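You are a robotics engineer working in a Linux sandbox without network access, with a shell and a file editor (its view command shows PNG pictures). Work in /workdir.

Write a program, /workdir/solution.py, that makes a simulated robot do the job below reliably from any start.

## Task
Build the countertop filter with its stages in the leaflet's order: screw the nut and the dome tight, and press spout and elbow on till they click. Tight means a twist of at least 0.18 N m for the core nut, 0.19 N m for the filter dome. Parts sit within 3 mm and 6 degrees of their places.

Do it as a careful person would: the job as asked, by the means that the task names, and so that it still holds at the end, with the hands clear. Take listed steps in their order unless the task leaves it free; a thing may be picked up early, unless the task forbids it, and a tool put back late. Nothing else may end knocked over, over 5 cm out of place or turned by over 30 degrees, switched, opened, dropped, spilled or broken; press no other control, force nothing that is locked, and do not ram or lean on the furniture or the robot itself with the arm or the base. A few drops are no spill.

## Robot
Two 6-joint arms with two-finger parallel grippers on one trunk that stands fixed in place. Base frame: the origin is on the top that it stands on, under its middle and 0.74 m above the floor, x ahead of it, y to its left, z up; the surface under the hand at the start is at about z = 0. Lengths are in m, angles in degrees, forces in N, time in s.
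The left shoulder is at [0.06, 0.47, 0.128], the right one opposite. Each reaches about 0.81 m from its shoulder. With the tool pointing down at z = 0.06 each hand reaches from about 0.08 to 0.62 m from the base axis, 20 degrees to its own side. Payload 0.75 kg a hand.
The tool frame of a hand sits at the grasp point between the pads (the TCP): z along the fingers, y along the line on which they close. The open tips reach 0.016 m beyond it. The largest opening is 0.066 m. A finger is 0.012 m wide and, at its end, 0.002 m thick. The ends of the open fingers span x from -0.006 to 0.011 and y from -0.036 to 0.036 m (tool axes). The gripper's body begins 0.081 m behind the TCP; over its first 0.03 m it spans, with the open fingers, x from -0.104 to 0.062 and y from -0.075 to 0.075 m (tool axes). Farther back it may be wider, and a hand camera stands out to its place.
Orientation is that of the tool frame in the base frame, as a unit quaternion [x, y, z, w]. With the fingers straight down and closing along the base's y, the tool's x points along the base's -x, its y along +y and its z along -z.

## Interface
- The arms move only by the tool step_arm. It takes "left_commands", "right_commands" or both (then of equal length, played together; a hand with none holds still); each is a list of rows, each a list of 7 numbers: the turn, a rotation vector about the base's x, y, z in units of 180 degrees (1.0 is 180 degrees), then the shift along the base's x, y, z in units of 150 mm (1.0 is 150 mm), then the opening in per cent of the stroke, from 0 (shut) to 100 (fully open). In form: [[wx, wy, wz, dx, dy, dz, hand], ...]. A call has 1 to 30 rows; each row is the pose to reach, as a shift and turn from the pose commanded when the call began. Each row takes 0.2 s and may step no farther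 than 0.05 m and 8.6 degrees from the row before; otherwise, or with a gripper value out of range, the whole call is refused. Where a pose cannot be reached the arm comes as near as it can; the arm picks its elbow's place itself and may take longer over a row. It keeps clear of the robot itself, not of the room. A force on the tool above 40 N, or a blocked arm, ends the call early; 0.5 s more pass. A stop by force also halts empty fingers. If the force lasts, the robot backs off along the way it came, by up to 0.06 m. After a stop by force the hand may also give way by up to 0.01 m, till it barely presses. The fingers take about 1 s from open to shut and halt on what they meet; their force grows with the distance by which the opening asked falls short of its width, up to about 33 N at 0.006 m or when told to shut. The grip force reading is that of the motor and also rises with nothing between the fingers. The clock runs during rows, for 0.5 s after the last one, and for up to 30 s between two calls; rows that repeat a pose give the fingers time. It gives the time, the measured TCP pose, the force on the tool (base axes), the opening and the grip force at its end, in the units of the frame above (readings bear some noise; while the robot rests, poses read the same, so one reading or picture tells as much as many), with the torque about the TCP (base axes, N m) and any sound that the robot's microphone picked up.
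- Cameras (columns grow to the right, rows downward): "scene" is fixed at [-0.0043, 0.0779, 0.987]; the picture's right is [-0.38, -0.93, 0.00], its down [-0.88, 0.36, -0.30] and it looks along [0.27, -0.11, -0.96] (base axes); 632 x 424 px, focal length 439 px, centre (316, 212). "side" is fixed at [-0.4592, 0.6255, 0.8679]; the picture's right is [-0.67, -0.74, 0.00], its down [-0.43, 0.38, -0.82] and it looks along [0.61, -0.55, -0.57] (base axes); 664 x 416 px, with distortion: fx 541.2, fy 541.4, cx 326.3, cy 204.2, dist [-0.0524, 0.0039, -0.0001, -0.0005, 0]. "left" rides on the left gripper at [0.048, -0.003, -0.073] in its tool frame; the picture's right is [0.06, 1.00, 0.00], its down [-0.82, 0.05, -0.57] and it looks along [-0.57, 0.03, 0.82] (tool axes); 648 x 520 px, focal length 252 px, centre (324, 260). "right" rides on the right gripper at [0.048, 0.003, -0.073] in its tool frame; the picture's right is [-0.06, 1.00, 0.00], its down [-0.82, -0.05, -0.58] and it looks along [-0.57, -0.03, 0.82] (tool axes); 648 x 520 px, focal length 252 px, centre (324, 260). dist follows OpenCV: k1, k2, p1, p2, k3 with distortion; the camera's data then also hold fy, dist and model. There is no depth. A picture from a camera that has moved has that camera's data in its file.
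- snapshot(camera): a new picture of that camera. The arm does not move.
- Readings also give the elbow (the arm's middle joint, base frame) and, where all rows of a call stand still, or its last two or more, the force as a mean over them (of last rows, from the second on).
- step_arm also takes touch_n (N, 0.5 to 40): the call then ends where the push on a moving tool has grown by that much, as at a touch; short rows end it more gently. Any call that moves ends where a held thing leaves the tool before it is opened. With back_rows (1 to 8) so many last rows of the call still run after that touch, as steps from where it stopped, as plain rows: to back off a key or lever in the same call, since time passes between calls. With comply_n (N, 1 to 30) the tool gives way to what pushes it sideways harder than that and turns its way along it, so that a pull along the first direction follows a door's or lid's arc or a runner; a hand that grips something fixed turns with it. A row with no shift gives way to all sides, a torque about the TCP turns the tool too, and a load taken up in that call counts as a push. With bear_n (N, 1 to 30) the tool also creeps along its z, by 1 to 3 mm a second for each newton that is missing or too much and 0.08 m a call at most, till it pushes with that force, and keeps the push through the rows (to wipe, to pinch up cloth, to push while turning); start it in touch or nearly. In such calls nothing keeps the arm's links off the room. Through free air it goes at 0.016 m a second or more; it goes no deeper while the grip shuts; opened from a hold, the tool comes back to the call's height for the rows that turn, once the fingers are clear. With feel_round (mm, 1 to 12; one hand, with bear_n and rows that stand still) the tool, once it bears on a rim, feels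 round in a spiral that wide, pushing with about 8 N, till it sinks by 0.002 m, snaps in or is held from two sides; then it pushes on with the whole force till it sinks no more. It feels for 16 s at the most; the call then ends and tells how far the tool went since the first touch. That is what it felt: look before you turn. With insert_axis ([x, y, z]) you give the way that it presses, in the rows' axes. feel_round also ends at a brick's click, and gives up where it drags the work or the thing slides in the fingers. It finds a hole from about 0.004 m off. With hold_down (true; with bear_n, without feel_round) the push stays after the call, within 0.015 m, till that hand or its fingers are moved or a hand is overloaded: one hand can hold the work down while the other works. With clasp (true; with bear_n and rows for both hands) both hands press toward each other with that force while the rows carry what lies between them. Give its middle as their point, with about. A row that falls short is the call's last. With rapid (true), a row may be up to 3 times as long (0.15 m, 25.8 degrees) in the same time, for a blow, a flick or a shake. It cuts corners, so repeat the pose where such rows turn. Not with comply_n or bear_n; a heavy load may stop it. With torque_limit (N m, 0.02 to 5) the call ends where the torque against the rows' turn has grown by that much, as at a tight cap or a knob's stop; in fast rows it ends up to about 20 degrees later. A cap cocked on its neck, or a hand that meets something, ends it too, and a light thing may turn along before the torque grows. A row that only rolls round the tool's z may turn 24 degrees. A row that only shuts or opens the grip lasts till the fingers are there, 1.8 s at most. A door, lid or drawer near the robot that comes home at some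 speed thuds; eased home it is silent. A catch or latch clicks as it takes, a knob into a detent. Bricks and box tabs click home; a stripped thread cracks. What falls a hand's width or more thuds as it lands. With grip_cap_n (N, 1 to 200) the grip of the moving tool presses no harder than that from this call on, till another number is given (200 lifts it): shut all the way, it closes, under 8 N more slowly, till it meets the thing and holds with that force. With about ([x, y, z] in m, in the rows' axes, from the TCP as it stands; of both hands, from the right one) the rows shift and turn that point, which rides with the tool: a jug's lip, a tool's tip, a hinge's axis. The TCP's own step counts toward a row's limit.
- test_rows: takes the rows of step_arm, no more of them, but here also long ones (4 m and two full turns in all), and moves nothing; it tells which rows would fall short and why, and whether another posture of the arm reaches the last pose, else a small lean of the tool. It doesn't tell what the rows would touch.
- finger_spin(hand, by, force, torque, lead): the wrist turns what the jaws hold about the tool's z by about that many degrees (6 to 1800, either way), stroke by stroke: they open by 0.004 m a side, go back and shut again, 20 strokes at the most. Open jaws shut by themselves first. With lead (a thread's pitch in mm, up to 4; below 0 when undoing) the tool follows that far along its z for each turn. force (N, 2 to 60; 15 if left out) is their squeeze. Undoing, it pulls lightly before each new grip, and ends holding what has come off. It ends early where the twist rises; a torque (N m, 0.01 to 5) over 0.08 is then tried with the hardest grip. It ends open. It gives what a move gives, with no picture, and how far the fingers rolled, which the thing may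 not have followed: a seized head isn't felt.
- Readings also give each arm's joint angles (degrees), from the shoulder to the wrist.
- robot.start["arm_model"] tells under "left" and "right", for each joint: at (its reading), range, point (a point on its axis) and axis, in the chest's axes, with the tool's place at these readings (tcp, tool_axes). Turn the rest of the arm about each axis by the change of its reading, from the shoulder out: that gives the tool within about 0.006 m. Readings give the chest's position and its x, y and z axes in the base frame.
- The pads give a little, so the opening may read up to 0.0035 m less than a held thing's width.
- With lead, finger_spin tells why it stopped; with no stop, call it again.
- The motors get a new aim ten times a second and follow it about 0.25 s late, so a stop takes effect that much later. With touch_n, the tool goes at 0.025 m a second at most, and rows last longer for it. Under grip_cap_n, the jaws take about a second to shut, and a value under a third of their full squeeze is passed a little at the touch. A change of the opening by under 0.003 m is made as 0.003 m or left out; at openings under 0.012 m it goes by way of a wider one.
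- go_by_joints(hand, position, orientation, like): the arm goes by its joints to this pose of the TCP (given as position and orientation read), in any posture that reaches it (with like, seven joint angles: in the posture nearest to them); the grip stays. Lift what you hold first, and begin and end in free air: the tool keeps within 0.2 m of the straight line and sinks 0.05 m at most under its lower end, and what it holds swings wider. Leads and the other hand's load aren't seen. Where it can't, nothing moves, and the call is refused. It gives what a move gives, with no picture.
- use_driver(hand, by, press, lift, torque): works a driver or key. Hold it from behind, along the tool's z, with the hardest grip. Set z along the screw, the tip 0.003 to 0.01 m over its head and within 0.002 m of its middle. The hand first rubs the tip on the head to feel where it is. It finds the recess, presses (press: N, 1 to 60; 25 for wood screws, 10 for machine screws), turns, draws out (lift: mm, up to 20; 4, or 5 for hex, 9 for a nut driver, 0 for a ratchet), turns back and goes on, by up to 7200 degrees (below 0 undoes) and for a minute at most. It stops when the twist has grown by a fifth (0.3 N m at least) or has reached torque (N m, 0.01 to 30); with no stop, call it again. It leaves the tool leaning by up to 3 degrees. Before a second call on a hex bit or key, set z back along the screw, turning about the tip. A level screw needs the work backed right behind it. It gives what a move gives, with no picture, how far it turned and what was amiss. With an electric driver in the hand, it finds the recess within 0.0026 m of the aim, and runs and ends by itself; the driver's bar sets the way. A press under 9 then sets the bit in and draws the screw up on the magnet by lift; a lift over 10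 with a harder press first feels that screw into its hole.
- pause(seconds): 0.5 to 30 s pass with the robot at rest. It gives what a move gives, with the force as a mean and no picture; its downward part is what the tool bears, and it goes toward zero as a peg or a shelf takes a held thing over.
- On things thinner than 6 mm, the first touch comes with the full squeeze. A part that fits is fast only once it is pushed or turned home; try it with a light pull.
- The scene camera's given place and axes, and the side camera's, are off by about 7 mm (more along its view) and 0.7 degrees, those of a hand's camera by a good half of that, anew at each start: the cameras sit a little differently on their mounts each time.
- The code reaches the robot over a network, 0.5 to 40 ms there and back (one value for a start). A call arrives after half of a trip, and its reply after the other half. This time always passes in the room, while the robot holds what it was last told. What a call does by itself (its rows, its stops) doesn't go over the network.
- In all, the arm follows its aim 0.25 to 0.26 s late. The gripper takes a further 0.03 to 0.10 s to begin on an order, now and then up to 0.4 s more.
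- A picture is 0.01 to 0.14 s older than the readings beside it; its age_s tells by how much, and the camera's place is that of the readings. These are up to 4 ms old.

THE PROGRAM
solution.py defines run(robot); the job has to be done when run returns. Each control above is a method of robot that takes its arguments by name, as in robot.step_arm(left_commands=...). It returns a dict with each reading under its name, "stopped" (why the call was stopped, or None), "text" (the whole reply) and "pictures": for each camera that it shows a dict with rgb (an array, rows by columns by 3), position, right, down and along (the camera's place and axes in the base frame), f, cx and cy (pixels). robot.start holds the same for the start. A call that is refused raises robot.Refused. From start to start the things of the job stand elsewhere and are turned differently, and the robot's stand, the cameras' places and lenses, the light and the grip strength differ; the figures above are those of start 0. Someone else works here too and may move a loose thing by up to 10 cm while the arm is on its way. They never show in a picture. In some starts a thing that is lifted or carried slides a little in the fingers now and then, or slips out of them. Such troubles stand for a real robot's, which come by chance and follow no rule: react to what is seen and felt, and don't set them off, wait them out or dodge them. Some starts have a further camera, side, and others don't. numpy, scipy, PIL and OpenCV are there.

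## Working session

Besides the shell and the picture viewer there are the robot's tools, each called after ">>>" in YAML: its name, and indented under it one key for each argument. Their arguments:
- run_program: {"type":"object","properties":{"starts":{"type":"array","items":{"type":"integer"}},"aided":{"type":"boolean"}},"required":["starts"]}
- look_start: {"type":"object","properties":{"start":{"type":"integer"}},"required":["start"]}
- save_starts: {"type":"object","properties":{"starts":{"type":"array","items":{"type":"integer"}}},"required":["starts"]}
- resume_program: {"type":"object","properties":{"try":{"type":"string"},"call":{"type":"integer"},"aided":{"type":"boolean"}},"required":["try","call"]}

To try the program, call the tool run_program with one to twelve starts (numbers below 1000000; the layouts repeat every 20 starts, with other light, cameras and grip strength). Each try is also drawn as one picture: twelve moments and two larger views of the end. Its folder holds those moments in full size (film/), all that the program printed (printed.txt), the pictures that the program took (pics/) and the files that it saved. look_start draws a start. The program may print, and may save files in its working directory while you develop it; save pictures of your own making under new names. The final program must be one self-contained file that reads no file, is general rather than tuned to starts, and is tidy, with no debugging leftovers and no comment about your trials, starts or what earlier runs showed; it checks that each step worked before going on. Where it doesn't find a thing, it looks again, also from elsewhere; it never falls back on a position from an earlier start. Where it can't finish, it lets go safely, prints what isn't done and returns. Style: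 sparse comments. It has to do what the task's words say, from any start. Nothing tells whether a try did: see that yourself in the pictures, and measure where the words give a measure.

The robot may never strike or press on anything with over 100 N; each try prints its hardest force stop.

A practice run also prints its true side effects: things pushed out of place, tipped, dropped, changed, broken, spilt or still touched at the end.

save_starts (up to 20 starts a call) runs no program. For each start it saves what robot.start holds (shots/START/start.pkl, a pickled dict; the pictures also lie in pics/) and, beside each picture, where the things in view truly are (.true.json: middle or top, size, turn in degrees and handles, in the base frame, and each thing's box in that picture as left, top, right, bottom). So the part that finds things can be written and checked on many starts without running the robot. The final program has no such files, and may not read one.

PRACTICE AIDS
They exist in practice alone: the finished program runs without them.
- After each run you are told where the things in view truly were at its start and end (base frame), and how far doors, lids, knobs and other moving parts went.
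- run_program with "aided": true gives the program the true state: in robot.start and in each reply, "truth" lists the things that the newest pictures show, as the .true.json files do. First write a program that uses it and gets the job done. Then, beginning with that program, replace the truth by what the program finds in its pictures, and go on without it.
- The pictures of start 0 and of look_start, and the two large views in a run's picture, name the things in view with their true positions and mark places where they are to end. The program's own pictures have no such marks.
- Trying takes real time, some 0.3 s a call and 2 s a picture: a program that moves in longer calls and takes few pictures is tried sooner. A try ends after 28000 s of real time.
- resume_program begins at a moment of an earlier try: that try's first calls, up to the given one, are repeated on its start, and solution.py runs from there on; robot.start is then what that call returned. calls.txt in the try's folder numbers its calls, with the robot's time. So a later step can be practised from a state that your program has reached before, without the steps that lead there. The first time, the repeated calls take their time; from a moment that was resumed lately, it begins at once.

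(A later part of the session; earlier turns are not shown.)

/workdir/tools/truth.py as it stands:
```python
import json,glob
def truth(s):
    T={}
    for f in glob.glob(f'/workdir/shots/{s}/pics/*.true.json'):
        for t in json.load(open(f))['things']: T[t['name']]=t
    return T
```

View /workdir/v/a.png

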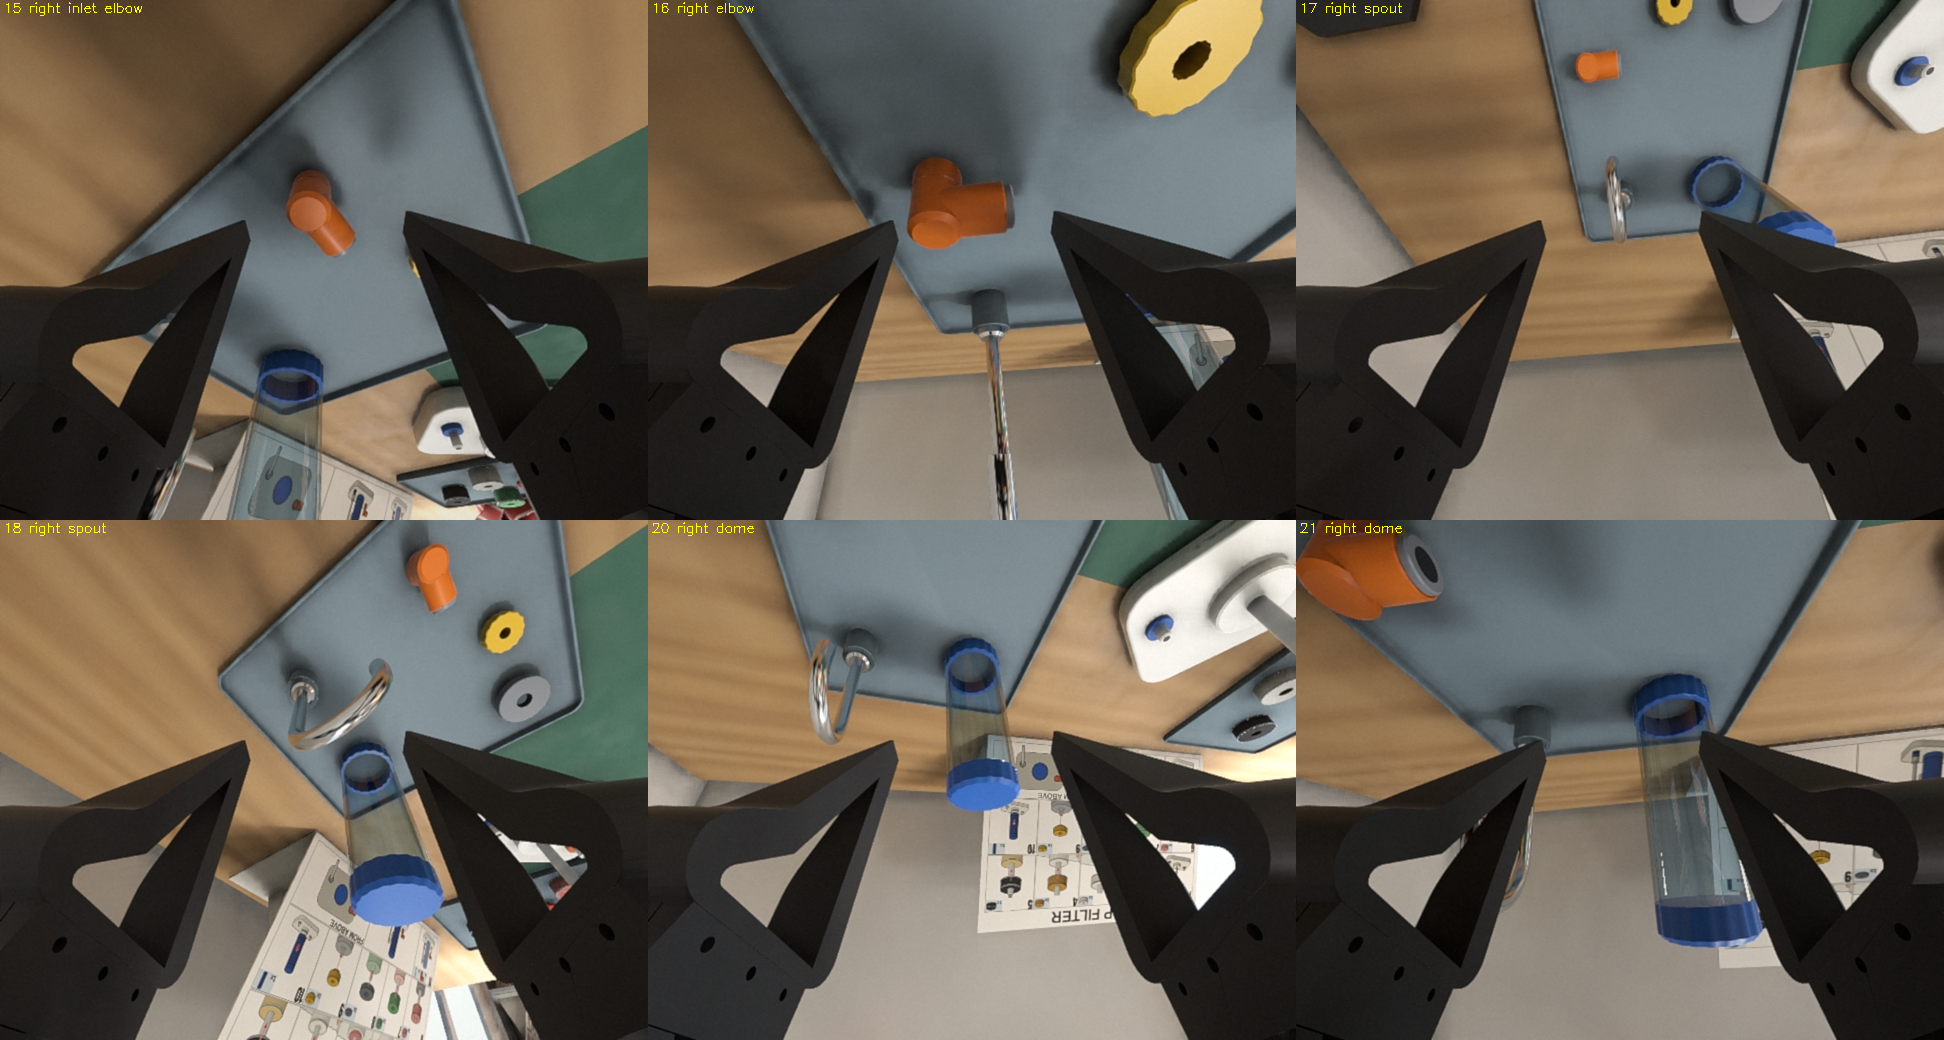

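```bash
cd /workdir; df -h . | tail -1; ls runs/005_start0 runs/005_start0/pics | head -30; head -12 runs/005_start0/calls.txt | cut -c1-250; python3 - <<'E'
import pickle,numpy as np
st=pickle.load(open('runs/005_start0/start.pkl','rb'))
print(st.keys())
for k,v in st['arm_model']['right'].items(): print(k,v)
print({k:v for k,v in st['pictures']['right'].items() if k!='rgb'})
print({k:v for k,v in st['pictures']['side'].items() if k!='rgb'})
L=pickle.load(open('runs/005_start0/log.pkl','rb'))
print(L[5][2]['text']); print({k:v for k,v in L[5][2].items() if k not in('truth','text')}); print(L[5][3].keys(), L[5][3]['text'])
E
python3 - <<'E'
exec(open('/workdir/tools/truth.py').read())
import numpy as np
for s in range(20):
    T=truth(s); b=T['filter base']; l=T.get('countertop filter leaflet',{}); d=T['dome tray']; t=T['stage tray']
    print(s,b['centre'][:2],b['yaw'],'leaf',l.get('centre',[0,0])[:2],l.get('yaw'),'dt',d['centre'][:2],d['yaw'],'st',t['centre'][:2],t['yaw'])
E
```

```text
/dev/vda        252G  1.8G   80G   3% /
runs/005_start0:
calls.txt
film
film.png
log.pkl
pics
printed.txt
solution.py
start.pkl

runs/005_start0/pics:
000_left.json
000_left.png
000_right.json
000_right.png
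000_scene.json
000_scene.png
000_side.json
000_side.png
006_scene.json
006_scene.png
007_side.json
007_side.png
011_left.json
011_left.png
013_left.json
013_left.png
015_left.json
015_left.png
017_left.json
1 2.0 s step_arm
2 4.5 s step_arm
3 6.5 s step_arm
4 8.2 s step_arm
5 8.2 s snapshot
6 8.3 s snapshot
7 10.9 s step_arm
8 13.5 s step_arm
9 13.5 s snapshot
10 14.5 s step_arm
11 14.5 s snapshot
12 16.1 s step_arm
dict_keys(['stopped', 'text', 't', 'left_position', 'left_orientation', 'left_force', 'left_ft_torque', 'left_opening', 'left_gripper_force', 'left_joint angles', 'left_elbow', 'right_position', 'right_orientation', 'right_force', 'right_ft_torque', 'right_opening', 'right_gripper_force', 'right_joint angles', 'right_elbow', 'chest position', 'chest axes', 'truth', 'pictures', 'arm_model'])
at [54.4, 31.34, 0.0, 40.9, 0.11, 109.17, 53.91]
range [[-175.0, 175.0], [-104.0, 70.0], [0.0, 0.0], [2.0, 178.0], [-175.0, 175.0], [-105.0, 126.0], [-175.0, 175.0]]
point [[0.06, -0.47, -0.048], [0.06, -0.47, 0.0], [0.06, -0.47, 0.0], [0.1804, -0.3018, 0.2253], [0.2913, -0.1469, 0.2863], [0.3468, -0.0694, 0.3168], [0.3451, -0.0714, 0.212]]
axis [[0.0, 0.0, 1.0], [-0.8131, 0.5821, 0.0], [0.0, 0.0, 0.0], [-0.8131, 0.5821, 0.0], [0.5544, 0.7744, 0.3049], [-0.8134, 0.5816, 0.0018], [-0.0159, -0.019, -0.9997]]
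slides [False, False, False, False, False, False, False]
tcp [0.3437, -0.0733, 0.1171]
tool_axes [[-0.9999, -0.0082, 0.0153], [-0.0085, 0.9998, -0.0189], [-0.0151, -0.019, -0.9997]]
{'position': array([ 0.297 , -0.0698,  0.3182]), 'right': array([ 0.0514,  0.9985, -0.0201]), 'down': array([ 0.8267, -0.0312,  0.5619]), 'along': array([ 0.5604, -0.0455, -0.827 ]), 'f': 252.4, 'cx': 324.0, 'cy': 260.0, 'age_s': 0.021}
{'position': array([-0.4592,  0.6255,  0.8679]), 'right': array([-0.67  , -0.7423,  0.    ]), 'down': array([-0.4251,  0.3837, -0.8198]), 'along': array([ 0.6086, -0.5493, -0.5726]), 'f': 541.2, 'cx': 326.3, 'cy': 204.2, 'fy': 541.4, 'dist': array([-0.0524,  0.0039, -0.0001, -0.0005,  0.    ]), 'model': 'radial', 'age_s': 0.042}
t: 16.9
left_position: [0.1728, -0.0498, 0.218]
left_orientation: [0.588, 0.809, 0.0, 0.002]
left_force: [-1.2, 6.7, -0.3]
left_ft_torque: [0.11, 0.0, -0.08]
left_opening: 0.0659
left_gripper_force: 0.1
left_joint angles: [77.8, 47.8, 0.0, 16.1, -0.2, 116.0, 5.7]
left_elbow: [0.1149, 0.214, 0.286]
left hand out of reach, approached as far as the arm can: row 1 (row 1: the arm is stretched; short by 0.009 m and 8.0 degrees)
right_position: [0.199, -0.5035, 0.2811]
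right_orientation: [0.001, 1.0, 0.008, 0.003]
right_force: [2.1, -0.2, 2.8]
right_ft_torque: [0.03, 0.03, 0.01]
right_opening: 0.0659
right_gripper_force: 0.0
right_joint angles: [-14.9, -39.6, 0.0, 113.4, 1.0, 106.2, -14.6]
right_elbow: [-0.0801, -0.4329, 0.3969]
left joints allow a turn about the tool's z of: [180.0, -160.0]
chest position: [-0.0001, 0.0001, 0.1281]
chest axes: [[1.0, 0.0, 0.0], [0.0, 1.0, 0.0], [0.0, 0.0, 1.0]]
{'stopped': None, 't': 16.9, 'left_position': [0.1728, -0.0498, 0.218], 'left_orientation': [0.588, 0.809, 0.0, 0.002], 'left_force': [-1.2, 6.7, -0.3], 'left_ft_torque': [0.11, 0.0, -0.08], 'left_opening': 0.0659, 'left_gripper_force': 0.1, 'left_joint angles': [77.8, 47.8, 0.0, 16.1, -0.2, 116.0, 5.7], 'left_elbow': [0.1149, 0.214, 0.286], 'left hand out of reach, approached as far as the arm can': 'row 1 (row 1: the arm is stretched; short by 0.009 m and 8.0 degrees)', 'right_position': [0.199, -0.5035, 0.2811], 'right_orientation': [0.001, 1.0, 0.008, 0.003], 'right_force': [2.1, -0.2, 2.8], 'right_ft_torque': [0.03, 0.03, 0.01], 'right_opening': 0.0659, 'right_gripper_force': 0.0, 'right_joint angles': [-14.9, -39.6, 0.0, 113.4, 1.0, 106.2, -14.6], 'right_elbow': [-0.0801, -0.4329, 0.3969], "left joints allow a turn about the tool's z of": [180.0, -160.0], 'chest position': [-0.0001, 0.0001, 0.1281], 'chest axes': [[1.0, 0.0, 0.0], [0.0, 1.0, 0.0], [0.0, 0.0, 1.0]]}
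dict_keys(['stopped', 'text', 'taken', 'truth', 'pictures']) taken
0 [0.24, -0.061] 132.0 leaf [0.595, -0.055] -90.0 dt [0.304, -0.304] -87.0 st [0.342, 0.186] -93.0
1 [0.337, -0.115] -154.0 leaf [0.587, -0.102] -91.0 dt [0.32, -0.357] -85.0 st [0.33, 0.145] -90.0
2 [0.182, -0.033] -22.0 leaf [0.546, 0.043] -90.0 dt [0.28, -0.255] -90.0 st [0.28, 0.245] -90.0
3 [0.214, 0.047] -37.0 leaf [0.54, 0.104] -89.0 dt [0.265, -0.21] -91.0 st [0.28, 0.295] -90.0
4 [0.355, -0.042] 96.0 leaf [0.595, -0.055] -90.0 dt [0.312, -0.314] -97.0 st [0.343, 0.195] -91.0
5 [0.255, -0.07] 84.0 leaf [0.586, -0.035] -88.0 dt [0.324, -0.31] -85.0 st [0.331, 0.187] -89.0
6 [0.306, -0.059] -97.0 leaf [0.58, -0.047] -89.0 dt [0.319, -0.298] -86.0 st [0.33, 0.195] -90.0
7 [0.221, -0.039] -111.0 leaf [0.581, -0.103] -91.0 dt [0.306, -0.317] -89.0 st [0.33, 0.195] -90.0
8 [0.226, -0.062] 5.0 leaf [0.595, -0.055] -90.0 dt [0.314, -0.307] -93.0 st [0.33, 0.195] -90.0
9 [0.3, -0.057] 130.0 leaf [0.595, -0.055] -90.0 dt [0.33, -0.311] -89.0 st [0.343, 0.199] -89.0
10 [0.366, -0.062] 30.0 leaf [0.592, -0.049] -89.0 dt [0.32, -0.319] -92.0 st [0.33, 0.195] -90.0
11 [0.312, -0.046] 148.0 leaf [0.583, -0.032] -88.0 dt [0.304, -0.296] -85.0 st [0.33, 0.195] -90.0
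12 [0.256, -0.006] -46.0 leaf [0.595, -0.005] -90.0 dt [0.317, -0.264] -90.0 st [0.338, 0.244] -93.0
13 [0.358, -0.057] 40.0 leaf [0.595, -0.055] -90.0 dt [0.328, -0.298] -88.0 st [0.337, 0.188] -84.0
14 [0.243, -0.05] 59.0 leaf [0.595, -0.055] -90.0 dt [0.316, -0.316] -89.0 st [0.343, 0.192] -89.0
15 [0.291, -0.082] 159.0 leaf [0.595, -0.055] -90.0 dt [0.3, -0.307] -90.0 st [0.337, 0.176] -86.0
16 [0.375, -0.056] 97.0 leaf [0.59, 0.018] -89.0 dt [0.314, -0.318] -90.0 st [0.332, 0.183] -90.0
17 [0.339, -0.041] 165.0 leaf [0.589, 0.012] -91.0 dt [0.33, -0.305] -90.0 st [0.332, 0.174] -91.0
18 [0.3, -0.054] -54.0 leaf [0.595, -0.055] -90.0 dt [0.322, -0.307] -93.0 st [0.33, 0.195] -90.0
19 [0.307, -0.066] -154.0 leaf [0.573, -0.159] -92.0 dt [0.317, -0.313] -91.0 st [0.33, 0.195] -90.0
```

```bash
mkdir -p /workdir/src; cd /workdir; cat > src/1_geometry.py <<'E'
"""Builds the countertop filter: seal, five stages, plate, nut, dome, spout and inlet elbow.

Poses are 4 x 4 matrices in the base frame. Lengths are in m, angles in degrees.
"""
import itertools

import cv2
import numpy as np
from scipy.optimize import least_squares
from scipy.spatial.transform import Rotation

X, Y, Z = np.eye(3)
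ORIGIN = np.zeros(3)


class Trouble(Exception):
    """A step did not work out."""


def unit(v):
    return v / (np.linalg.norm(v, axis=-1, keepdims=True) + 1e-12)


def frame(position=ORIGIN, axes=np.eye(3)):
    position, axes = np.asarray(position, float), np.asarray(axes, float)
    pose = np.zeros(np.broadcast_shapes(position.shape[:-1], axes.shape[:-2]) + (4, 4))
    pose[..., :3, :3], pose[..., :3, 3], pose[..., 3, 3] = axes, position, 1
    return pose


def rotation(vector):
    vector = np.asarray(vector, float)
    matrices = Rotation.from_rotvec(vector.reshape(-1, 3)).as_matrix()
    return matrices.reshape(vector.shape[:-1] + (3, 3))


def turned(axis, degrees):
    return frame(ORIGIN, rotation(np.radians(degrees)[..., None] * axis))


def inverse(pose):
    return np.linalg.inv(pose)


def rotate(pose, vectors):
    return vectors @ np.swapaxes(pose[..., :3, :3], -1, -2)


def transform(pose, points):
    return rotate(pose, points) + pose[..., None, :3, 3]


def nudge(pose, change):
    """Turns a pose about its own origin by change[:3] (radians) and shifts it by change[3:]."""
    change = np.asarray(change, float)
    return frame(pose[..., :3, 3] + change[..., 3:], rotation(change[..., :3]) @ pose[..., :3, :3])


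def gap(a, b):
    """The change that nudges pose a onto pose b."""
    turn = b[..., :3, :3] @ np.swapaxes(a[..., :3, :3], -1, -2)
    vector = Rotation.from_matrix(turn.reshape(-1, 3, 3)).as_rotvec().reshape(turn.shape[:-1])
    return np.concatenate([vector, b[..., :3, 3] - a[..., :3, 3]], -1)


def raised(pose, height):
    return frame(height * Z) @ pose


def heading(vector):
    return np.degrees(np.arctan2(vector[..., 1], vector[..., 0]))


def angle(a, b):
    return np.degrees(np.arccos(np.clip((unit(a) * unit(b)).sum(-1), -1, 1)))


def wrap(degrees):
    return (degrees + 180) % 360 - 180


def upright(position, yaw=0.0):
    return frame(position) @ turned(Z, yaw)


def pointing(position, yaw, lean):
    """A tool pose with the fingers down, leant so that they point along yaw with the camera low."""
    return upright(position, yaw) @ turned(Y, 180.0 - np.asarray(lean))


def spread(turn, shift):
    """Standard deviations of a pose, from degrees and millimetres (one number or three)."""
    return np.r_[np.radians(turn) * np.ones(3), np.asarray(shift) / 1000 * np.ones(3)]
E
cat > src/2_shapes.py <<'E'


# Colours as log(R/G), log(B/G), log(G), each with its tolerance.
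COLOURS = {
    'red': ((0.87, -0.03, 4.5), (0.22, 0.1, 0.6)),
    'white': ((-0.02, -0.01, 5.5), (0.07, 0.08, 0.35)),
    'gold': ((0.15, -0.56, 5.2), (0.09, 0.16, 0.5)),
    'black': ((-0.06, 0.04, 4.25), (0.08, 0.09, 0.4)),
    'pink': ((0.33, -0.03, 4.95), (0.1, 0.08, 0.5)),
    'green': ((-0.35, -0.24, 5.2), (0.11, 0.1, 0.45)),
    'grey': ((-0.08, 0.05, 4.9), (0.07, 0.08, 0.4)),
    'yellow': ((0.14, -1.1, 5.1), (0.12, 0.3, 0.6)),
    'blue': ((-0.55, 0.6, 4.4), (0.28, 0.25, 0.8)),
    'orange': ((0.7, -0.75, 4.6), (0.22, 0.25, 0.6)),
}


def spokes(axis, count):
    first = unit(np.cross(axis, Y if abs(axis[1]) < 0.9 else X))
    a = np.linspace(0, 2 * np.pi, count, endpoint=False)[:, None]
    return np.cos(a) * first + np.sin(a) * np.cross(axis, first)


class Shape:
    """What a thing looks like: edges, coloured spots, and cylinders that hide what is behind.

    An edge sample shows while both of its normals face the camera. With a radius, it stands for
    the outline of a round bar along its tangent.
    """

    def __init__(self):
        self.edges = np.zeros((0, 13))
        self.spots = {}
        self.solids = []

    def edge(self, points, tangents, radius=0.0, normal=ORIGIN, other=ORIGIN):
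        columns = np.broadcast_arrays(points, tangents, normal, other)
        self.edges = np.r_[self.edges, np.c_[np.hstack(columns), np.full(len(points), radius)]]

    def rim(self, centre, axis, radius, count, face=1, wall=0):
        """A circle, seen from one side of its plane and, with wall, only its near or far half."""
        out = spokes(axis, count)
        self.edge(centre + radius * out, np.cross(axis, out), 0.0, face * axis, wall * out)

    def bar(self, points, radius):
        tangents = unit(np.gradient(points, axis=0))
        self.edge(points, tangents, radius)
        self.edge(points, -tangents, radius)

    def paint(self, colour, points, normals):
        spots = np.hstack(np.broadcast_arrays(points, normals))
        self.spots[colour] = np.r_[self.spots.get(colour, np.zeros((0, 6))), spots]

    def cylinder(self, a, b, radius, count, colour=None, hole=0.0, solid=True):
        axis, length = unit(b - a), np.linalg.norm(b - a)
        for end, face in ((a, -1), (b, 1)):
            self.rim(end, axis, radius, count, face)
            self.rim(end, axis, radius, count, -face, 1)
            if hole:
                self.rim(end, axis, hole, count // 3, face)
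            if colour and solid:
                self.paint(colour, end + (radius + hole) / 2 * spokes(axis, 10), face * axis)
        along = int(count * length / radius / 6)
        if along > 1:
            self.bar(np.linspace(a, b, along + 2)[1:-1], radius)
        if colour and length > 0.3 * radius:
            self.paint(colour, (a + b) / 2 + radius * spokes(axis, 8), spokes(axis, 8))
        if solid:
            self.solids.append((a, b, radius))
        return self

    def add(self, other, pose):
        e = other.edges
        turned_columns = [rotate(pose, e[:, k:k + 3]) for k in (3, 6, 9)]
        self.edges = np.r_[self.edges, np.hstack([transform(pose, e[:, :3]), *turned_columns, e[:, 12:]])]
        for colour, spots in other.spots.items():
            self.paint(colour, transform(pose, spots[:, :3]), rotate(pose, spots[:, 3:]))
        self.solids += [(*transform(pose, np.array([a, b])), r) for a, b, r in other.solids]
        return self


def disc_shape(radius, height, hole, colour):
    return Shape().cylinder(ORIGIN, height * Z, radius, 42, colour, hole)


SLAB_TOP, BOSS_TOP, STUD_TOP, COLLAR_TOP, NIPPLE_TOP = 0.024, 0.0366, 0.164, 0.0294, 0.0433
OUTLET, INLET = np.array([0.062, -0.02, 0]), np.array([-0.062, 0.02, 0])


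def base_shape():
    shape, fillet, corner = Shape(), 0.0026, 0.0257
    centres = np.array([[1, 1, 0], [-1, 1, 0], [-1, -1, 0], [1, -1, 0]]) * [0.085 - corner, 0.06 - corner, 0]
    for k, centre in enumerate(centres):
        side = np.linspace(centre, centres[(k + 1) % 4], 14 if k % 2 else 24)
        a = np.radians(90 * k + np.r_[np.linspace(10, 80, 6), np.full(len(side), 90)])
        out = np.c_[np.cos(a), np.sin(a), 0 * a]
        points = np.r_[np.tile(centre, (6, 1)), side] + (corner - fillet) * out
        shape.edge(points + (SLAB_TOP - fillet) * Z, np.cross(Z, out), fillet, Z, -out)
        shape.edge(points + (0.0022 + fillet) * Z, np.cross(Z, out), fillet, Z, out)
        shape.paint('white', np.array([centre, centre * [0.4, 1.3, 1]]) + SLAB_TOP * Z, Z)
    shape.rim(BOSS_TOP * Z, Z, 0.025, 30)
    shape.rim(SLAB_TOP * Z, Z, 0.025, 30, wall=1)
    shape.bar(np.linspace(0.06 * Z, 0.144 * Z, 16), 0.0058)
    shape.bar(np.linspace(0.151 * Z, 0.161 * Z, 6), 0.0037)
    shape.rim(STUD_TOP * Z, Z, 0.0032, 14, wall=-1)
    shape.solids += [(SLAB_TOP * Z, BOSS_TOP * Z, 0.025), (BOSS_TOP * Z, 0.147 * Z, 0.0058)]
    for port, colour in ((OUTLET, 'blue'), (INLET, 'orange')):
        shape.rim(port + COLLAR_TOP * Z, Z, 0.0104, 20, wall=-1)
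        shape.rim(port + SLAB_TOP * Z, Z, 0.0104, 20, wall=1)
        shape.rim(port + NIPPLE_TOP * Z, Z, 0.0026, 10)
        shape.paint(colour, port + COLLAR_TOP * Z + 0.0075 * spokes(Z, 6), Z)
    return shape


def dome_shape(d=(0.0295, 0.0295, 0.018, 0.143, 0.163, 0.0275)):
    shape = Shape().cylinder(ORIGIN, d[2] * Z, d[0], 42, 'blue', solid=False)
    shape.cylinder(d[3] * Z, d[4] * Z, d[1], 42, 'blue')
    shape.bar(np.linspace(0.03 * Z, 0.135 * Z, 14), d[5])
    return shape


def spout_shape(d=(0.01, 0.02, 0.004, 0.112, 0.028, 180, 0.0)):
    """The hook reaches along -y."""
    shape = Shape().cylinder(ORIGIN, d[1] * Z, d[0], 24)
    a = np.radians(np.linspace(0, d[5], 20))[:, None]
    hook = d[3] * Z + d[4] * (np.sin(a) * Z + (np.cos(a) - 1) * Y)
    shape.bar(np.r_[np.linspace(0.035 * Z, d[3] * Z, 18, endpoint=False), hook], d[2])
    return shape


def elbow_shape(d=(0.01, 0.034, 0.01, 0.024, 0.025)):
    """The branch points along -x."""
    shape = Shape().cylinder(ORIGIN, d[1] * Z, d[0], 30, 'orange')
    return shape.cylinder(d[3] * Z, d[3] * Z - d[4] * X, d[2], 30, 'orange')
E
cat > src/3_vision.py <<'E'


class View:
    """One picture, with the pose of its camera (x right, y down, z along)."""

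    def __init__(self, picture):
        axes = np.c_[picture['right'], picture['down'], picture['along']]
        self.place = frame(picture['position'], Rotation.from_matrix(axes).as_matrix())
        self.focal, self.centre = picture['f'], np.array([picture['cx'], picture['cy']]) - 0.5
        self.image = cv2.GaussianBlur(picture['rgb'].astype(np.float32), (0, 0), 0.7)
        self.free = np.zeros(self.image.shape[:2], bool)
        self.free[4:-4, 4:-4] = True
        self.cache = {}

    def pixels(self, points):
        """Projects points that are given in the camera's own frame."""
        return points[..., :2] / np.maximum(points[..., 2:], 1e-3) * self.focal + self.centre

    def project(self, points):
        return self.pixels(transform(inverse(self.place), points))

    def index(self, pixels):
        rows, columns = self.free.shape
        return (np.clip(pixels[..., 1] + 0.5, 0, rows - 1).astype(int),
                np.clip(pixels[..., 0] + 0.5, 0, columns - 1).astype(int))

    def cover(self, points, margin=3):
        """Leaves out the part of the picture that lies behind the hull of these points."""
        mask = np.zeros(self.free.shape, np.uint8)
        hull = cv2.convexHull(np.clip(self.project(points), -5000, 5000).astype(np.int32))
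        cv2.fillConvexPoly(mask, hull, 1)
        self.free &= cv2.dilate(mask, np.ones((2 * margin + 1,) * 2, np.uint8)) == 0

    def edge_field(self, blur):
        """Edge strength (0 to 1) times the unit number at twice the angle of the edge's normal."""
        if blur not in self.cache:
            smooth = cv2.GaussianBlur(self.image, (0, 0), blur)
            slope = cv2.Sobel(smooth, cv2.CV_32F, 1, 0) + 1j * cv2.Sobel(smooth, cv2.CV_32F, 0, 1)
            field = (slope ** 2).sum(2) * (blur * 0.31 / (smooth.mean(2) + 25)) ** 2
            self.cache[blur] = (field / (np.abs(field) + 0.02)).astype(np.complex64)
        return self.cache[blur]

    def likeness(self, colour):
        if colour not in self.cache:
            red, green, blue = np.moveaxis(np.log(cv2.GaussianBlur(self.image, (0, 0), 1.0) + 10), 2, 0)
            mean, tolerance = np.float32(COLOURS[colour])
            off = (np.dstack([red - green, blue - green, green]) - mean) / tolerance
            self.cache[colour] = 1 / (1 + (off ** 2).sum(2) / 6) ** 3
        return self.cache[colour]


def outline(edges, local):
    """Edge points, normals of their planes of sight and visibility, in the camera's frame."""
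    points = transform(local, edges[:, :3])
    across = unit(np.cross(points, rotate(local, edges[:, 3:6])))
    sight = unit(points)
    facing = points[..., 2] > 0.015
    for normal in (edges[:, 6:9], edges[:, 9:12]):
        facing &= (rotate(local, normal) * sight).sum(-1) < 0.96 - np.linalg.norm(normal, axis=1)
    sine = np.minimum(edges[:, 12:] / np.linalg.norm(points, axis=-1, keepdims=True), 0.9)
    return points + edges[:, 12:] * (across * np.sqrt(1 - sine ** 2) - sight * sine), across, facing


def hidden(points, eye, solids):
    steps = np.r_[0.002:0.02:0.002, 0.02:0.16:0.004][:, None, None]
    samples = points + steps * unit(eye - points)
    behind = np.zeros(len(points), bool)
    for a, b, radius in solids:
        axis = unit(b - a)
        along = (samples - a) @ axis
        aside = np.linalg.norm(samples - a - along[..., None] * axis, axis=-1)
        behind |= ((along > 3e-4) & (along < np.linalg.norm(b - a) - 3e-4) & (aside < radius - 6e-4)).any(0)
    return behind


def colour_match(view, shape, poses):
    local = (inverse(view.place) @ poses).astype(np.float32)
    total = np.ones(len(poses))
    for colour, spots in shape.spots.items():
        points = transform(local, spots[:, :3])
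        at = view.index(view.pixels(points))
        seen = ((rotate(local, spots[:, 3:]) * unit(points)).sum(-1) < -0.15) & view.free[at]
        total *= ((view.likeness(colour)[at] * seen).sum(1) + 0.25) / (seen.sum(1) + 1)
    return total ** (1 / max(len(shape.spots), 1))


def edge_match(view, edges, poses, blur):
    scores = []
    for chunk in np.array_split(poses, 1 + len(poses) * len(edges) // 200000):
        points, across, facing = outline(edges.astype(np.float32), (inverse(view.place) @ chunk).astype(np.float32))
        at = view.index(view.pixels(points))
        normal = unit(across[..., :2])
        agree = (view.edge_field(blur)[at] * (normal[..., 0] - 1j * normal[..., 1]) ** 2).real
        seen = facing & view.free[at]
        scores.append((agree * seen).sum(1) / np.maximum(seen.sum(1), 0.5 * facing.sum(1) + 1))
    return np.maximum(np.concatenate(scores), 0)


def match(views, shape, poses, size, samples=150):
    """How well each of the poses fits the pictures, overlooking errors of about this size."""
    edges = shape.edges[np.random.default_rng(0).permutation(len(shape.edges))[:samples]]
    total = np.zeros(len(poses))
    for view in views:
        distance = np.linalg.norm(poses[:, :3, 3].mean(0) - view.place[:3, 3])
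        blur = float(np.clip(np.round(size * view.focal / distance), 1, 5))
        colour = colour_match(view, shape, poses)
        likely = colour > 0.35 * colour.max()
        total[likely] += edge_match(view, edges, poses[likely], blur) * colour[likely]
    return total / len(views)


def search(views, shape, guess, sigma, count=1500):
    """The best pose about a guess, by random sampling in rounds that narrow down."""
    random = np.random.default_rng(0)
    changes = np.zeros((1, 6))
    for scale, size in ((1, 0.002), (0.4, 0.0013), (0.15, 0.0007)):
        trials = changes[random.integers(len(changes), size=count)] + scale * random.normal(size=(count, 6))
        trials = np.r_[changes, trials]
        scores = match(views, shape, nudge(guess, trials * sigma), size) * np.exp(-0.01 * (trials ** 2).sum(1))
        changes = trials[np.argsort(-scores)[:8]]
    return nudge(guess, changes[0] * sigma)


def nearest_edges(view, pixels, normals, width):
    """Offsets along the normals to the most likely edges, and those edges' contrast."""
    steps = np.arange(-width - 1.5, width + 1.6, 0.5)
    profile = 0
    for aside in (-1, 0, 1):
        grid = pixels[:, None] + steps[:, None] * normals[:, None] + aside * normals[:, None, ::-1] * [1, -1]
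        profile += cv2.remap(view.image, grid.astype(np.float32), None, cv2.INTER_CUBIC,
                             borderMode=cv2.BORDER_REPLICATE) / 3
    slope = np.linalg.norm(profile[:, 2:] - profile[:, :-2], axis=2) / (profile.mean((1, 2))[:, None] + 25)
    before, here, after, steps = slope[:, :-2], slope[:, 1:-1], slope[:, 2:], steps[2:-2]
    merit = ((here >= before) & (here > after)) * np.sqrt(here) * np.exp(-0.5 * (steps / width) ** 2)
    best = np.arange(len(pixels)), merit.argmax(1)
    bend = np.minimum(before[best] - 2 * here[best] + after[best], -1e-9)
    offsets = steps[best[1]] + np.clip(0.25 * (before[best] - after[best]) / bend, -0.5, 0.5)
    return offsets, here[best] * (merit[best] > 0)


class Fit:
    """A pose drawn onto the edges in the pictures; quality is the share of edges that were found."""

    def __init__(self, views, shape, start, sigma, prior=None, widths=(5, 3, 2, 2)):
        prior = start if prior is None else prior
        self.pose, self.quality, self.count, self.information = start, 0.0, 0, np.diag(sigma ** -2.0)
        for width in widths:
            rows = [row for view in views if (row := self.measure(view, shape, width))]
            if not rows:
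                return
            slopes, offsets, weights = map(np.concatenate, zip(*rows))
            slopes, change = slopes * sigma, np.zeros(6)
            for k in range(6):
                scale = max(0.4, 0.5 * width * 0.7 ** k)
                robust = weights / (1 + ((offsets - slopes @ change) / scale) ** 2) ** 2 / 0.36
                normal = slopes.T @ (slopes * robust[:, None]) + np.eye(6)
                change = np.linalg.solve(normal, slopes.T @ (robust * offsets) + gap(self.pose, prior) / sigma)
            self.pose = nudge(self.pose, change * sigma)
        self.count = len(offsets)
        self.quality = np.mean((np.abs(offsets - slopes @ change) < 1.0) & (weights > 0.08))
        self.information = normal / np.outer(sigma, sigma)
        self.colour = max(colour_match(view, shape, self.pose[None])[0] for view in views)

    def measure(self, view, shape, width):
        local = inverse(view.place) @ self.pose
        points, across, seen = outline(shape.edges, local)
        pixels = view.pixels(points)
        seen &= view.free[view.index(pixels)]
        seen[seen] = ~hidden(transform(inverse(local), points[seen]), inverse(local)[:3, 3], shape.solids)
        if not seen.any():
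            return None
        points, across = points[seen], across[seen]
        offsets, contrast = nearest_edges(view, pixels[seen], unit(across[:, :2]), width)
        gain = view.focal / points[:, 2] / np.linalg.norm(across[:, :2], axis=1)
        pull = rotate(view.place, across * gain[:, None])
        arms = transform(view.place, points) - self.pose[:3, 3]
        self.marks = getattr(self, 'marks', {}); self.marks[id(view)] = pixels[seen], offsets, contrast  #D
        return np.c_[np.cross(arms, pull), pull], offsets, np.clip(contrast / 0.12, 0, 1) ** 2


def refine(views, shape, guess, sigma):
    return Fit(views, shape, search(views, shape, guess, sigma), sigma, guess)


def scan(view, shape, low, high, height, yaws, step, keep=4):
    """The best upright poses, well apart, of a thing that stands in this rectangle."""
    xs, ys = np.meshgrid(np.arange(low[0], high[0], step), np.arange(low[1], high[1], step))
    places = np.c_[xs.ravel(), ys.ravel(), np.full(xs.size, height)]
    middle = shape.edges[:, :3].mean(0)[2] * Z
    places = places[view.free[view.index(view.project(places + middle))]]
    if not len(places):
        return []
    poses = np.concatenate([upright(places, yaw) for yaw in yaws])
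    if shape.spots:
        colour = np.concatenate([colour_match(view, shape, c) for c in np.array_split(poses, 1 + len(poses) // 20000)])
        poses = poses[np.argsort(-colour)[:20000]]
    scores = match([view], shape, poses, step / 2, 110)
    found = []
    while len(found) < keep and scores.max() > 0:
        best = poses[scores.argmax()]
        found.append((scores.max(), best))
        scores[np.linalg.norm(poses[:, :3, 3] - best[:3, 3], axis=1) < 0.02] = 0
    return found
E
cat > tools/dev.py <<'E'
import glob,pickle,json,time,sys,os
for _f in sorted(glob.glob('/workdir/src/[1-9]_*.py')): exec(compile(open(_f).read(),_f,'exec'))
np.set_printoptions(precision=2,suppress=True,linewidth=220)
exec(open('/workdir/tools/truth.py').read())
def draw(v,shape=None,pose=None,fit=None,sc=2,crop=None,pad=25,size=None):
    im=np.clip(v.image[...,::-1],0,255).astype(np.uint8); im=im.copy(); im[~v.free]//=2
    if fit is not None and id(v) in getattr(fit,'marks',{}): px,off,g=fit.marks[id(v)]; good=(np.abs(off)<1)&(g>0.034)
    elif shape is not None:
        P,a,seen=outline(shape.edges,inverse(v.place)@pose); px=v.pixels(P)[seen]; good=np.ones(len(px),bool)
    else: px=np.zeros((0,2)); good=[]
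    H,W=v.free.shape
    if crop=='auto':
        crop=(0,0,W,H) if not len(px) else (int(np.clip(px[:,0].min()-pad,0,W-10)),int(np.clip(px[:,1].min()-pad,0,H-10)),int(np.clip(px[:,0].max()+pad,10,W)),int(np.clip(px[:,1].max()+pad,10,H)))
    if crop is None: crop=(0,0,W,H)
    im=im[crop[1]:crop[3],crop[0]:crop[2]]
    if size: sc=size/max(im.shape[:2])
    im=cv2.resize(im,None,fx=sc,fy=sc,interpolation=cv2.INTER_CUBIC)
    for p,gd in zip(px,good): cv2.circle(im,tuple(map(int,((p-crop[:2]+0.5)*sc-0.5).round())),1,(0,255,0) if gd else (0,0,255),-1)
    return im
def grid(ims,cols,out='/workdir/v/a.png',labels=None):
    h=max(i.shape[0] for i in ims); w=max(i.shape[1] for i in ims)
    M=np.zeros(((len(ims)+cols-1)//cols*h,cols*w,3),np.uint8)
    for k,i in enumerate(ims):
        M[k//cols*h:k//cols*h+i.shape[0],k%cols*w:k%cols*w+i.shape[1]]=i
        if labels: cv2.putText(M,str(labels[k]),(k%cols*w+2,k//cols*h+12),0,0.42,(0,255,255),1)
    cv2.imwrite(out,M)
def loadlog(d): return pickle.load(open(d+'/log.pkl','rb'))
E
cat > tools/t1.py <<'E'
exec(open('/workdir/tools/dev.py').read())
S={'core seal':disc_shape(.019,.004,.0065,'red'),'pressure plate':disc_shape(.021,.008,.0065,'grey'),'core nut':disc_shape(.014,.014,.0042,'yellow'),
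'filter base':base_shape(),'filter dome':dome_shape(),'inlet elbow':elbow_shape()}
for n,c in zip('sediment alloy carbon mineral stone'.split(),'white gold black pink green'.split()): S[n+' stage']=disc_shape(.022,.02,.0065,c)
for s in (0,1,16,9):
    L=loadlog(f'runs/005_start{s}'); T=truth(s); v=View(L[0][3]['pictures']['scene'])
    for n,sh in S.items():
        t0=time.time()
        yaws=np.arange(0,360,10) if n=='filter base' else np.arange(0,360,45) if n=='inlet elbow' else [0]
        F=scan(v,sh,(0.08,-0.52),(0.52,0.52),0 if n=='filter base' else .006,yaws,0.005 if n=='filter base' else 0.003)
        c=np.array(T[n]['centre'])
        print(s,n.ljust(15),'%.1fs'%(time.time()-t0),[(round(float(a),2),int(1000*np.linalg.norm((p[:3,3]-c)[:2]))) for a,p in F],round(heading(F[0][1][:,0])),T[n]['yaw'])
E
python3 tools/t1.py
```

```text
0 core seal       0.3s [(0.8, 13), (0.28, 202), (0.23, 192), (0.2, 209)] 0 87.0
0 pressure plate  0.5s [(0.54, 11), (0.38, 486), (0.28, 351), (0.2, 534)] 0 93.0
0 core nut        0.2s [(0.66, 9), (0.1, 574)] 0 -87.0
0 filter base     1.6s [(0.11, 7), (0.04, 291), (0.04, 325), (0.04, 253)] 130 132.0
0 filter dome     0.2s [(0.47, 9), (0.14, 18), (0.11, 26), (0.02, 10)] 0 -87.0
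0 inlet elbow     2.3s [(0.21, 12), (0.13, 16), (0.06, 29), (0.0, 37)] 90 -87.0
0 sediment stage  0.3s [(0.68, 13), (0.34, 224), (0.25, 158), (0.21, 203)] 0 87.0
0 alloy stage     0.5s [(0.57, 13), (0.19, 558), (0.09, 550), (0.09, 704)] 0 87.0
0 carbon stage    0.4s [(0.54, 12), (0.22, 462), (0.19, 430), (0.17, 538)] 0 87.0
0 mineral stage   0.2s [(0.61, 12), (0.16, 89), (0.15, 323), (0.15, 333)] 0 87.0
0 stone stage     0.4s [(0.42, 12), (0.09, 218), (0.08, 216), (0.07, 7)] 0 87.0
1 core seal       0.2s [(0.68, 8), (0.26, 188), (0.25, 329), (0.2, 203)] 0 90.0
1 pressure plate  0.5s [(0.4, 8), (0.37, 486), (0.3, 402), (0.17, 359)] 0 95.0
1 core nut        0.2s [(0.44, 14), (0.15, 580)] 0 -85.0
1 filter base     1.8s [(0.1, 12), (0.04, 235), (0.04, 236), (0.04, 279)] -160 -154.0
1 filter dome     0.3s [(0.39, 13), (0.13, 8), (0.13, 33), (0.03, 56)] 0 -85.0
1 inlet elbow     2.5s [(0.16, 15), (0.07, 6), (0.05, 20), (0.01, 23)] 90 -85.0
1 sediment stage  0.3s [(0.75, 9), (0.32, 246), (0.3, 193), (0.26, 396)] 0 90.0
1 alloy stage     0.3s [(0.62, 8), (0.13, 559), (0.1, 586), (0.09, 697)] 0 90.0
1 carbon stage    0.3s [(0.47, 9), (0.24, 465), (0.2, 440), (0.17, 428)] 0 90.0
1 mineral stage   0.3s [(0.6, 10), (0.19, 268), (0.16, 81), (0.14, 313)] 0 90.0
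1 stone stage     0.4s [(0.38, 10), (0.06, 187), (0.06, 205), (0.06, 267)] 0 90.0
16 core seal       0.2s [(0.76, 6), (0.29, 191), (0.21, 203), (0.19, 251)] 0 90.0
16 pressure plate  0.5s [(0.48, 0), (0.37, 475), (0.36, 389), (0.17, 726)] 0 90.0
16 core nut        0.2s [(0.62, 2)] 0 -90.0
16 filter base     2.0s [(0.14, 7), (0.05, 25), (0.05, 162), (0.04, 115)] 100 97.0
16 filter dome     0.3s [(0.49, 6), (0.17, 13), (0.11, 28), (0.08, 72)] 0 -90.0
16 inlet elbow     2.6s [(0.17, 7), (0.11, 16), (0.05, 17), (0.01, 34)] 135 -90.0
16 sediment stage  0.4s [(0.61, 7), (0.3, 113), (0.25, 239), (0.21, 335)] 0 90.0
16 alloy stage     0.3s [(0.57, 8), (0.1, 560), (0.08, 547), (0.07, 706)] 0 90.0
16 carbon stage    0.3s [(0.56, 9), (0.18, 468), (0.17, 669), (0.17, 430)] 0 90.0
16 mineral stage   0.2s [(0.6, 6), (0.2, 264), (0.19, 304), (0.14, 323)] 0 90.0
16 stone stage     0.4s [(0.44, 10), (0.12, 20), (0.04, 436), (0.04, 234)] 0 90.0
9 core seal       0.2s [(0.81, 20), (0.26, 188), (0.19, 233), (0.16, 320)] 0 91.0
9 pressure plate  0.5s [(0.59, 19), (0.27, 500), (0.27, 357), (0.19, 217)] 0 91.0
9 core nut        0.2s [(0.68, 19), (0.14, 587)] 0 -89.0
9 filter base     2.1s [(0.13, 16), (0.04, 211), (0.03, 7), (0.03, 189)] 130 130.0
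9 filter dome     0.3s [(0.47, 15), (0.08, 15), (0.08, 38), (0.02, 9)] 0 -89.0
9 inlet elbow     2.3s [(0.24, 18), (0.13, 26), (0.07, 37), (0.03, 43)] 45 -89.0
9 sediment stage  0.3s [(0.63, 18), (0.33, 187), (0.23, 197), (0.19, 132)] 0 91.0
9 alloy stage     0.4s [(0.5, 18), (0.14, 566), (0.09, 439), (0.06, 697)] 0 91.0
9 carbon stage    0.4s [(0.57, 19), (0.26, 467), (0.24, 377), (0.19, 653)] 0 91.0
9 mineral stage   0.2s [(0.54, 18), (0.16, 297), (0.15, 315), (0.12, 93)] 0 91.0
9 stone stage     0.4s [(0.43, 18), (0.08, 218), (0.06, 168), (0.06, 247)] 0 91.0
```

```bash
cd /workdir; cat > tools/t2.py <<'E'
exec(open('/workdir/tools/dev.py').read())
L=loadlog('runs/004_start3')
ims=[]
for i,c in [(16,(240,140,390,270)),(21,(0,0,170,130)),(16,(300,270,400,370)),(18,(260,120,410,250)),(20,(140,90,260,240)),(21,(320,140,440,240)),(21,(340,360,490,450)),(18,(330,310,460,420))]:
    v=View(L[i][3]['pictures']['right']); v.image=L[i][3]['pictures']['right']['rgb'].astype(np.float32); ims.append(draw(v,crop=c,size=480))
grid(ims,4)
E
python3 tools/t2.py
```

```text
(no output)
```

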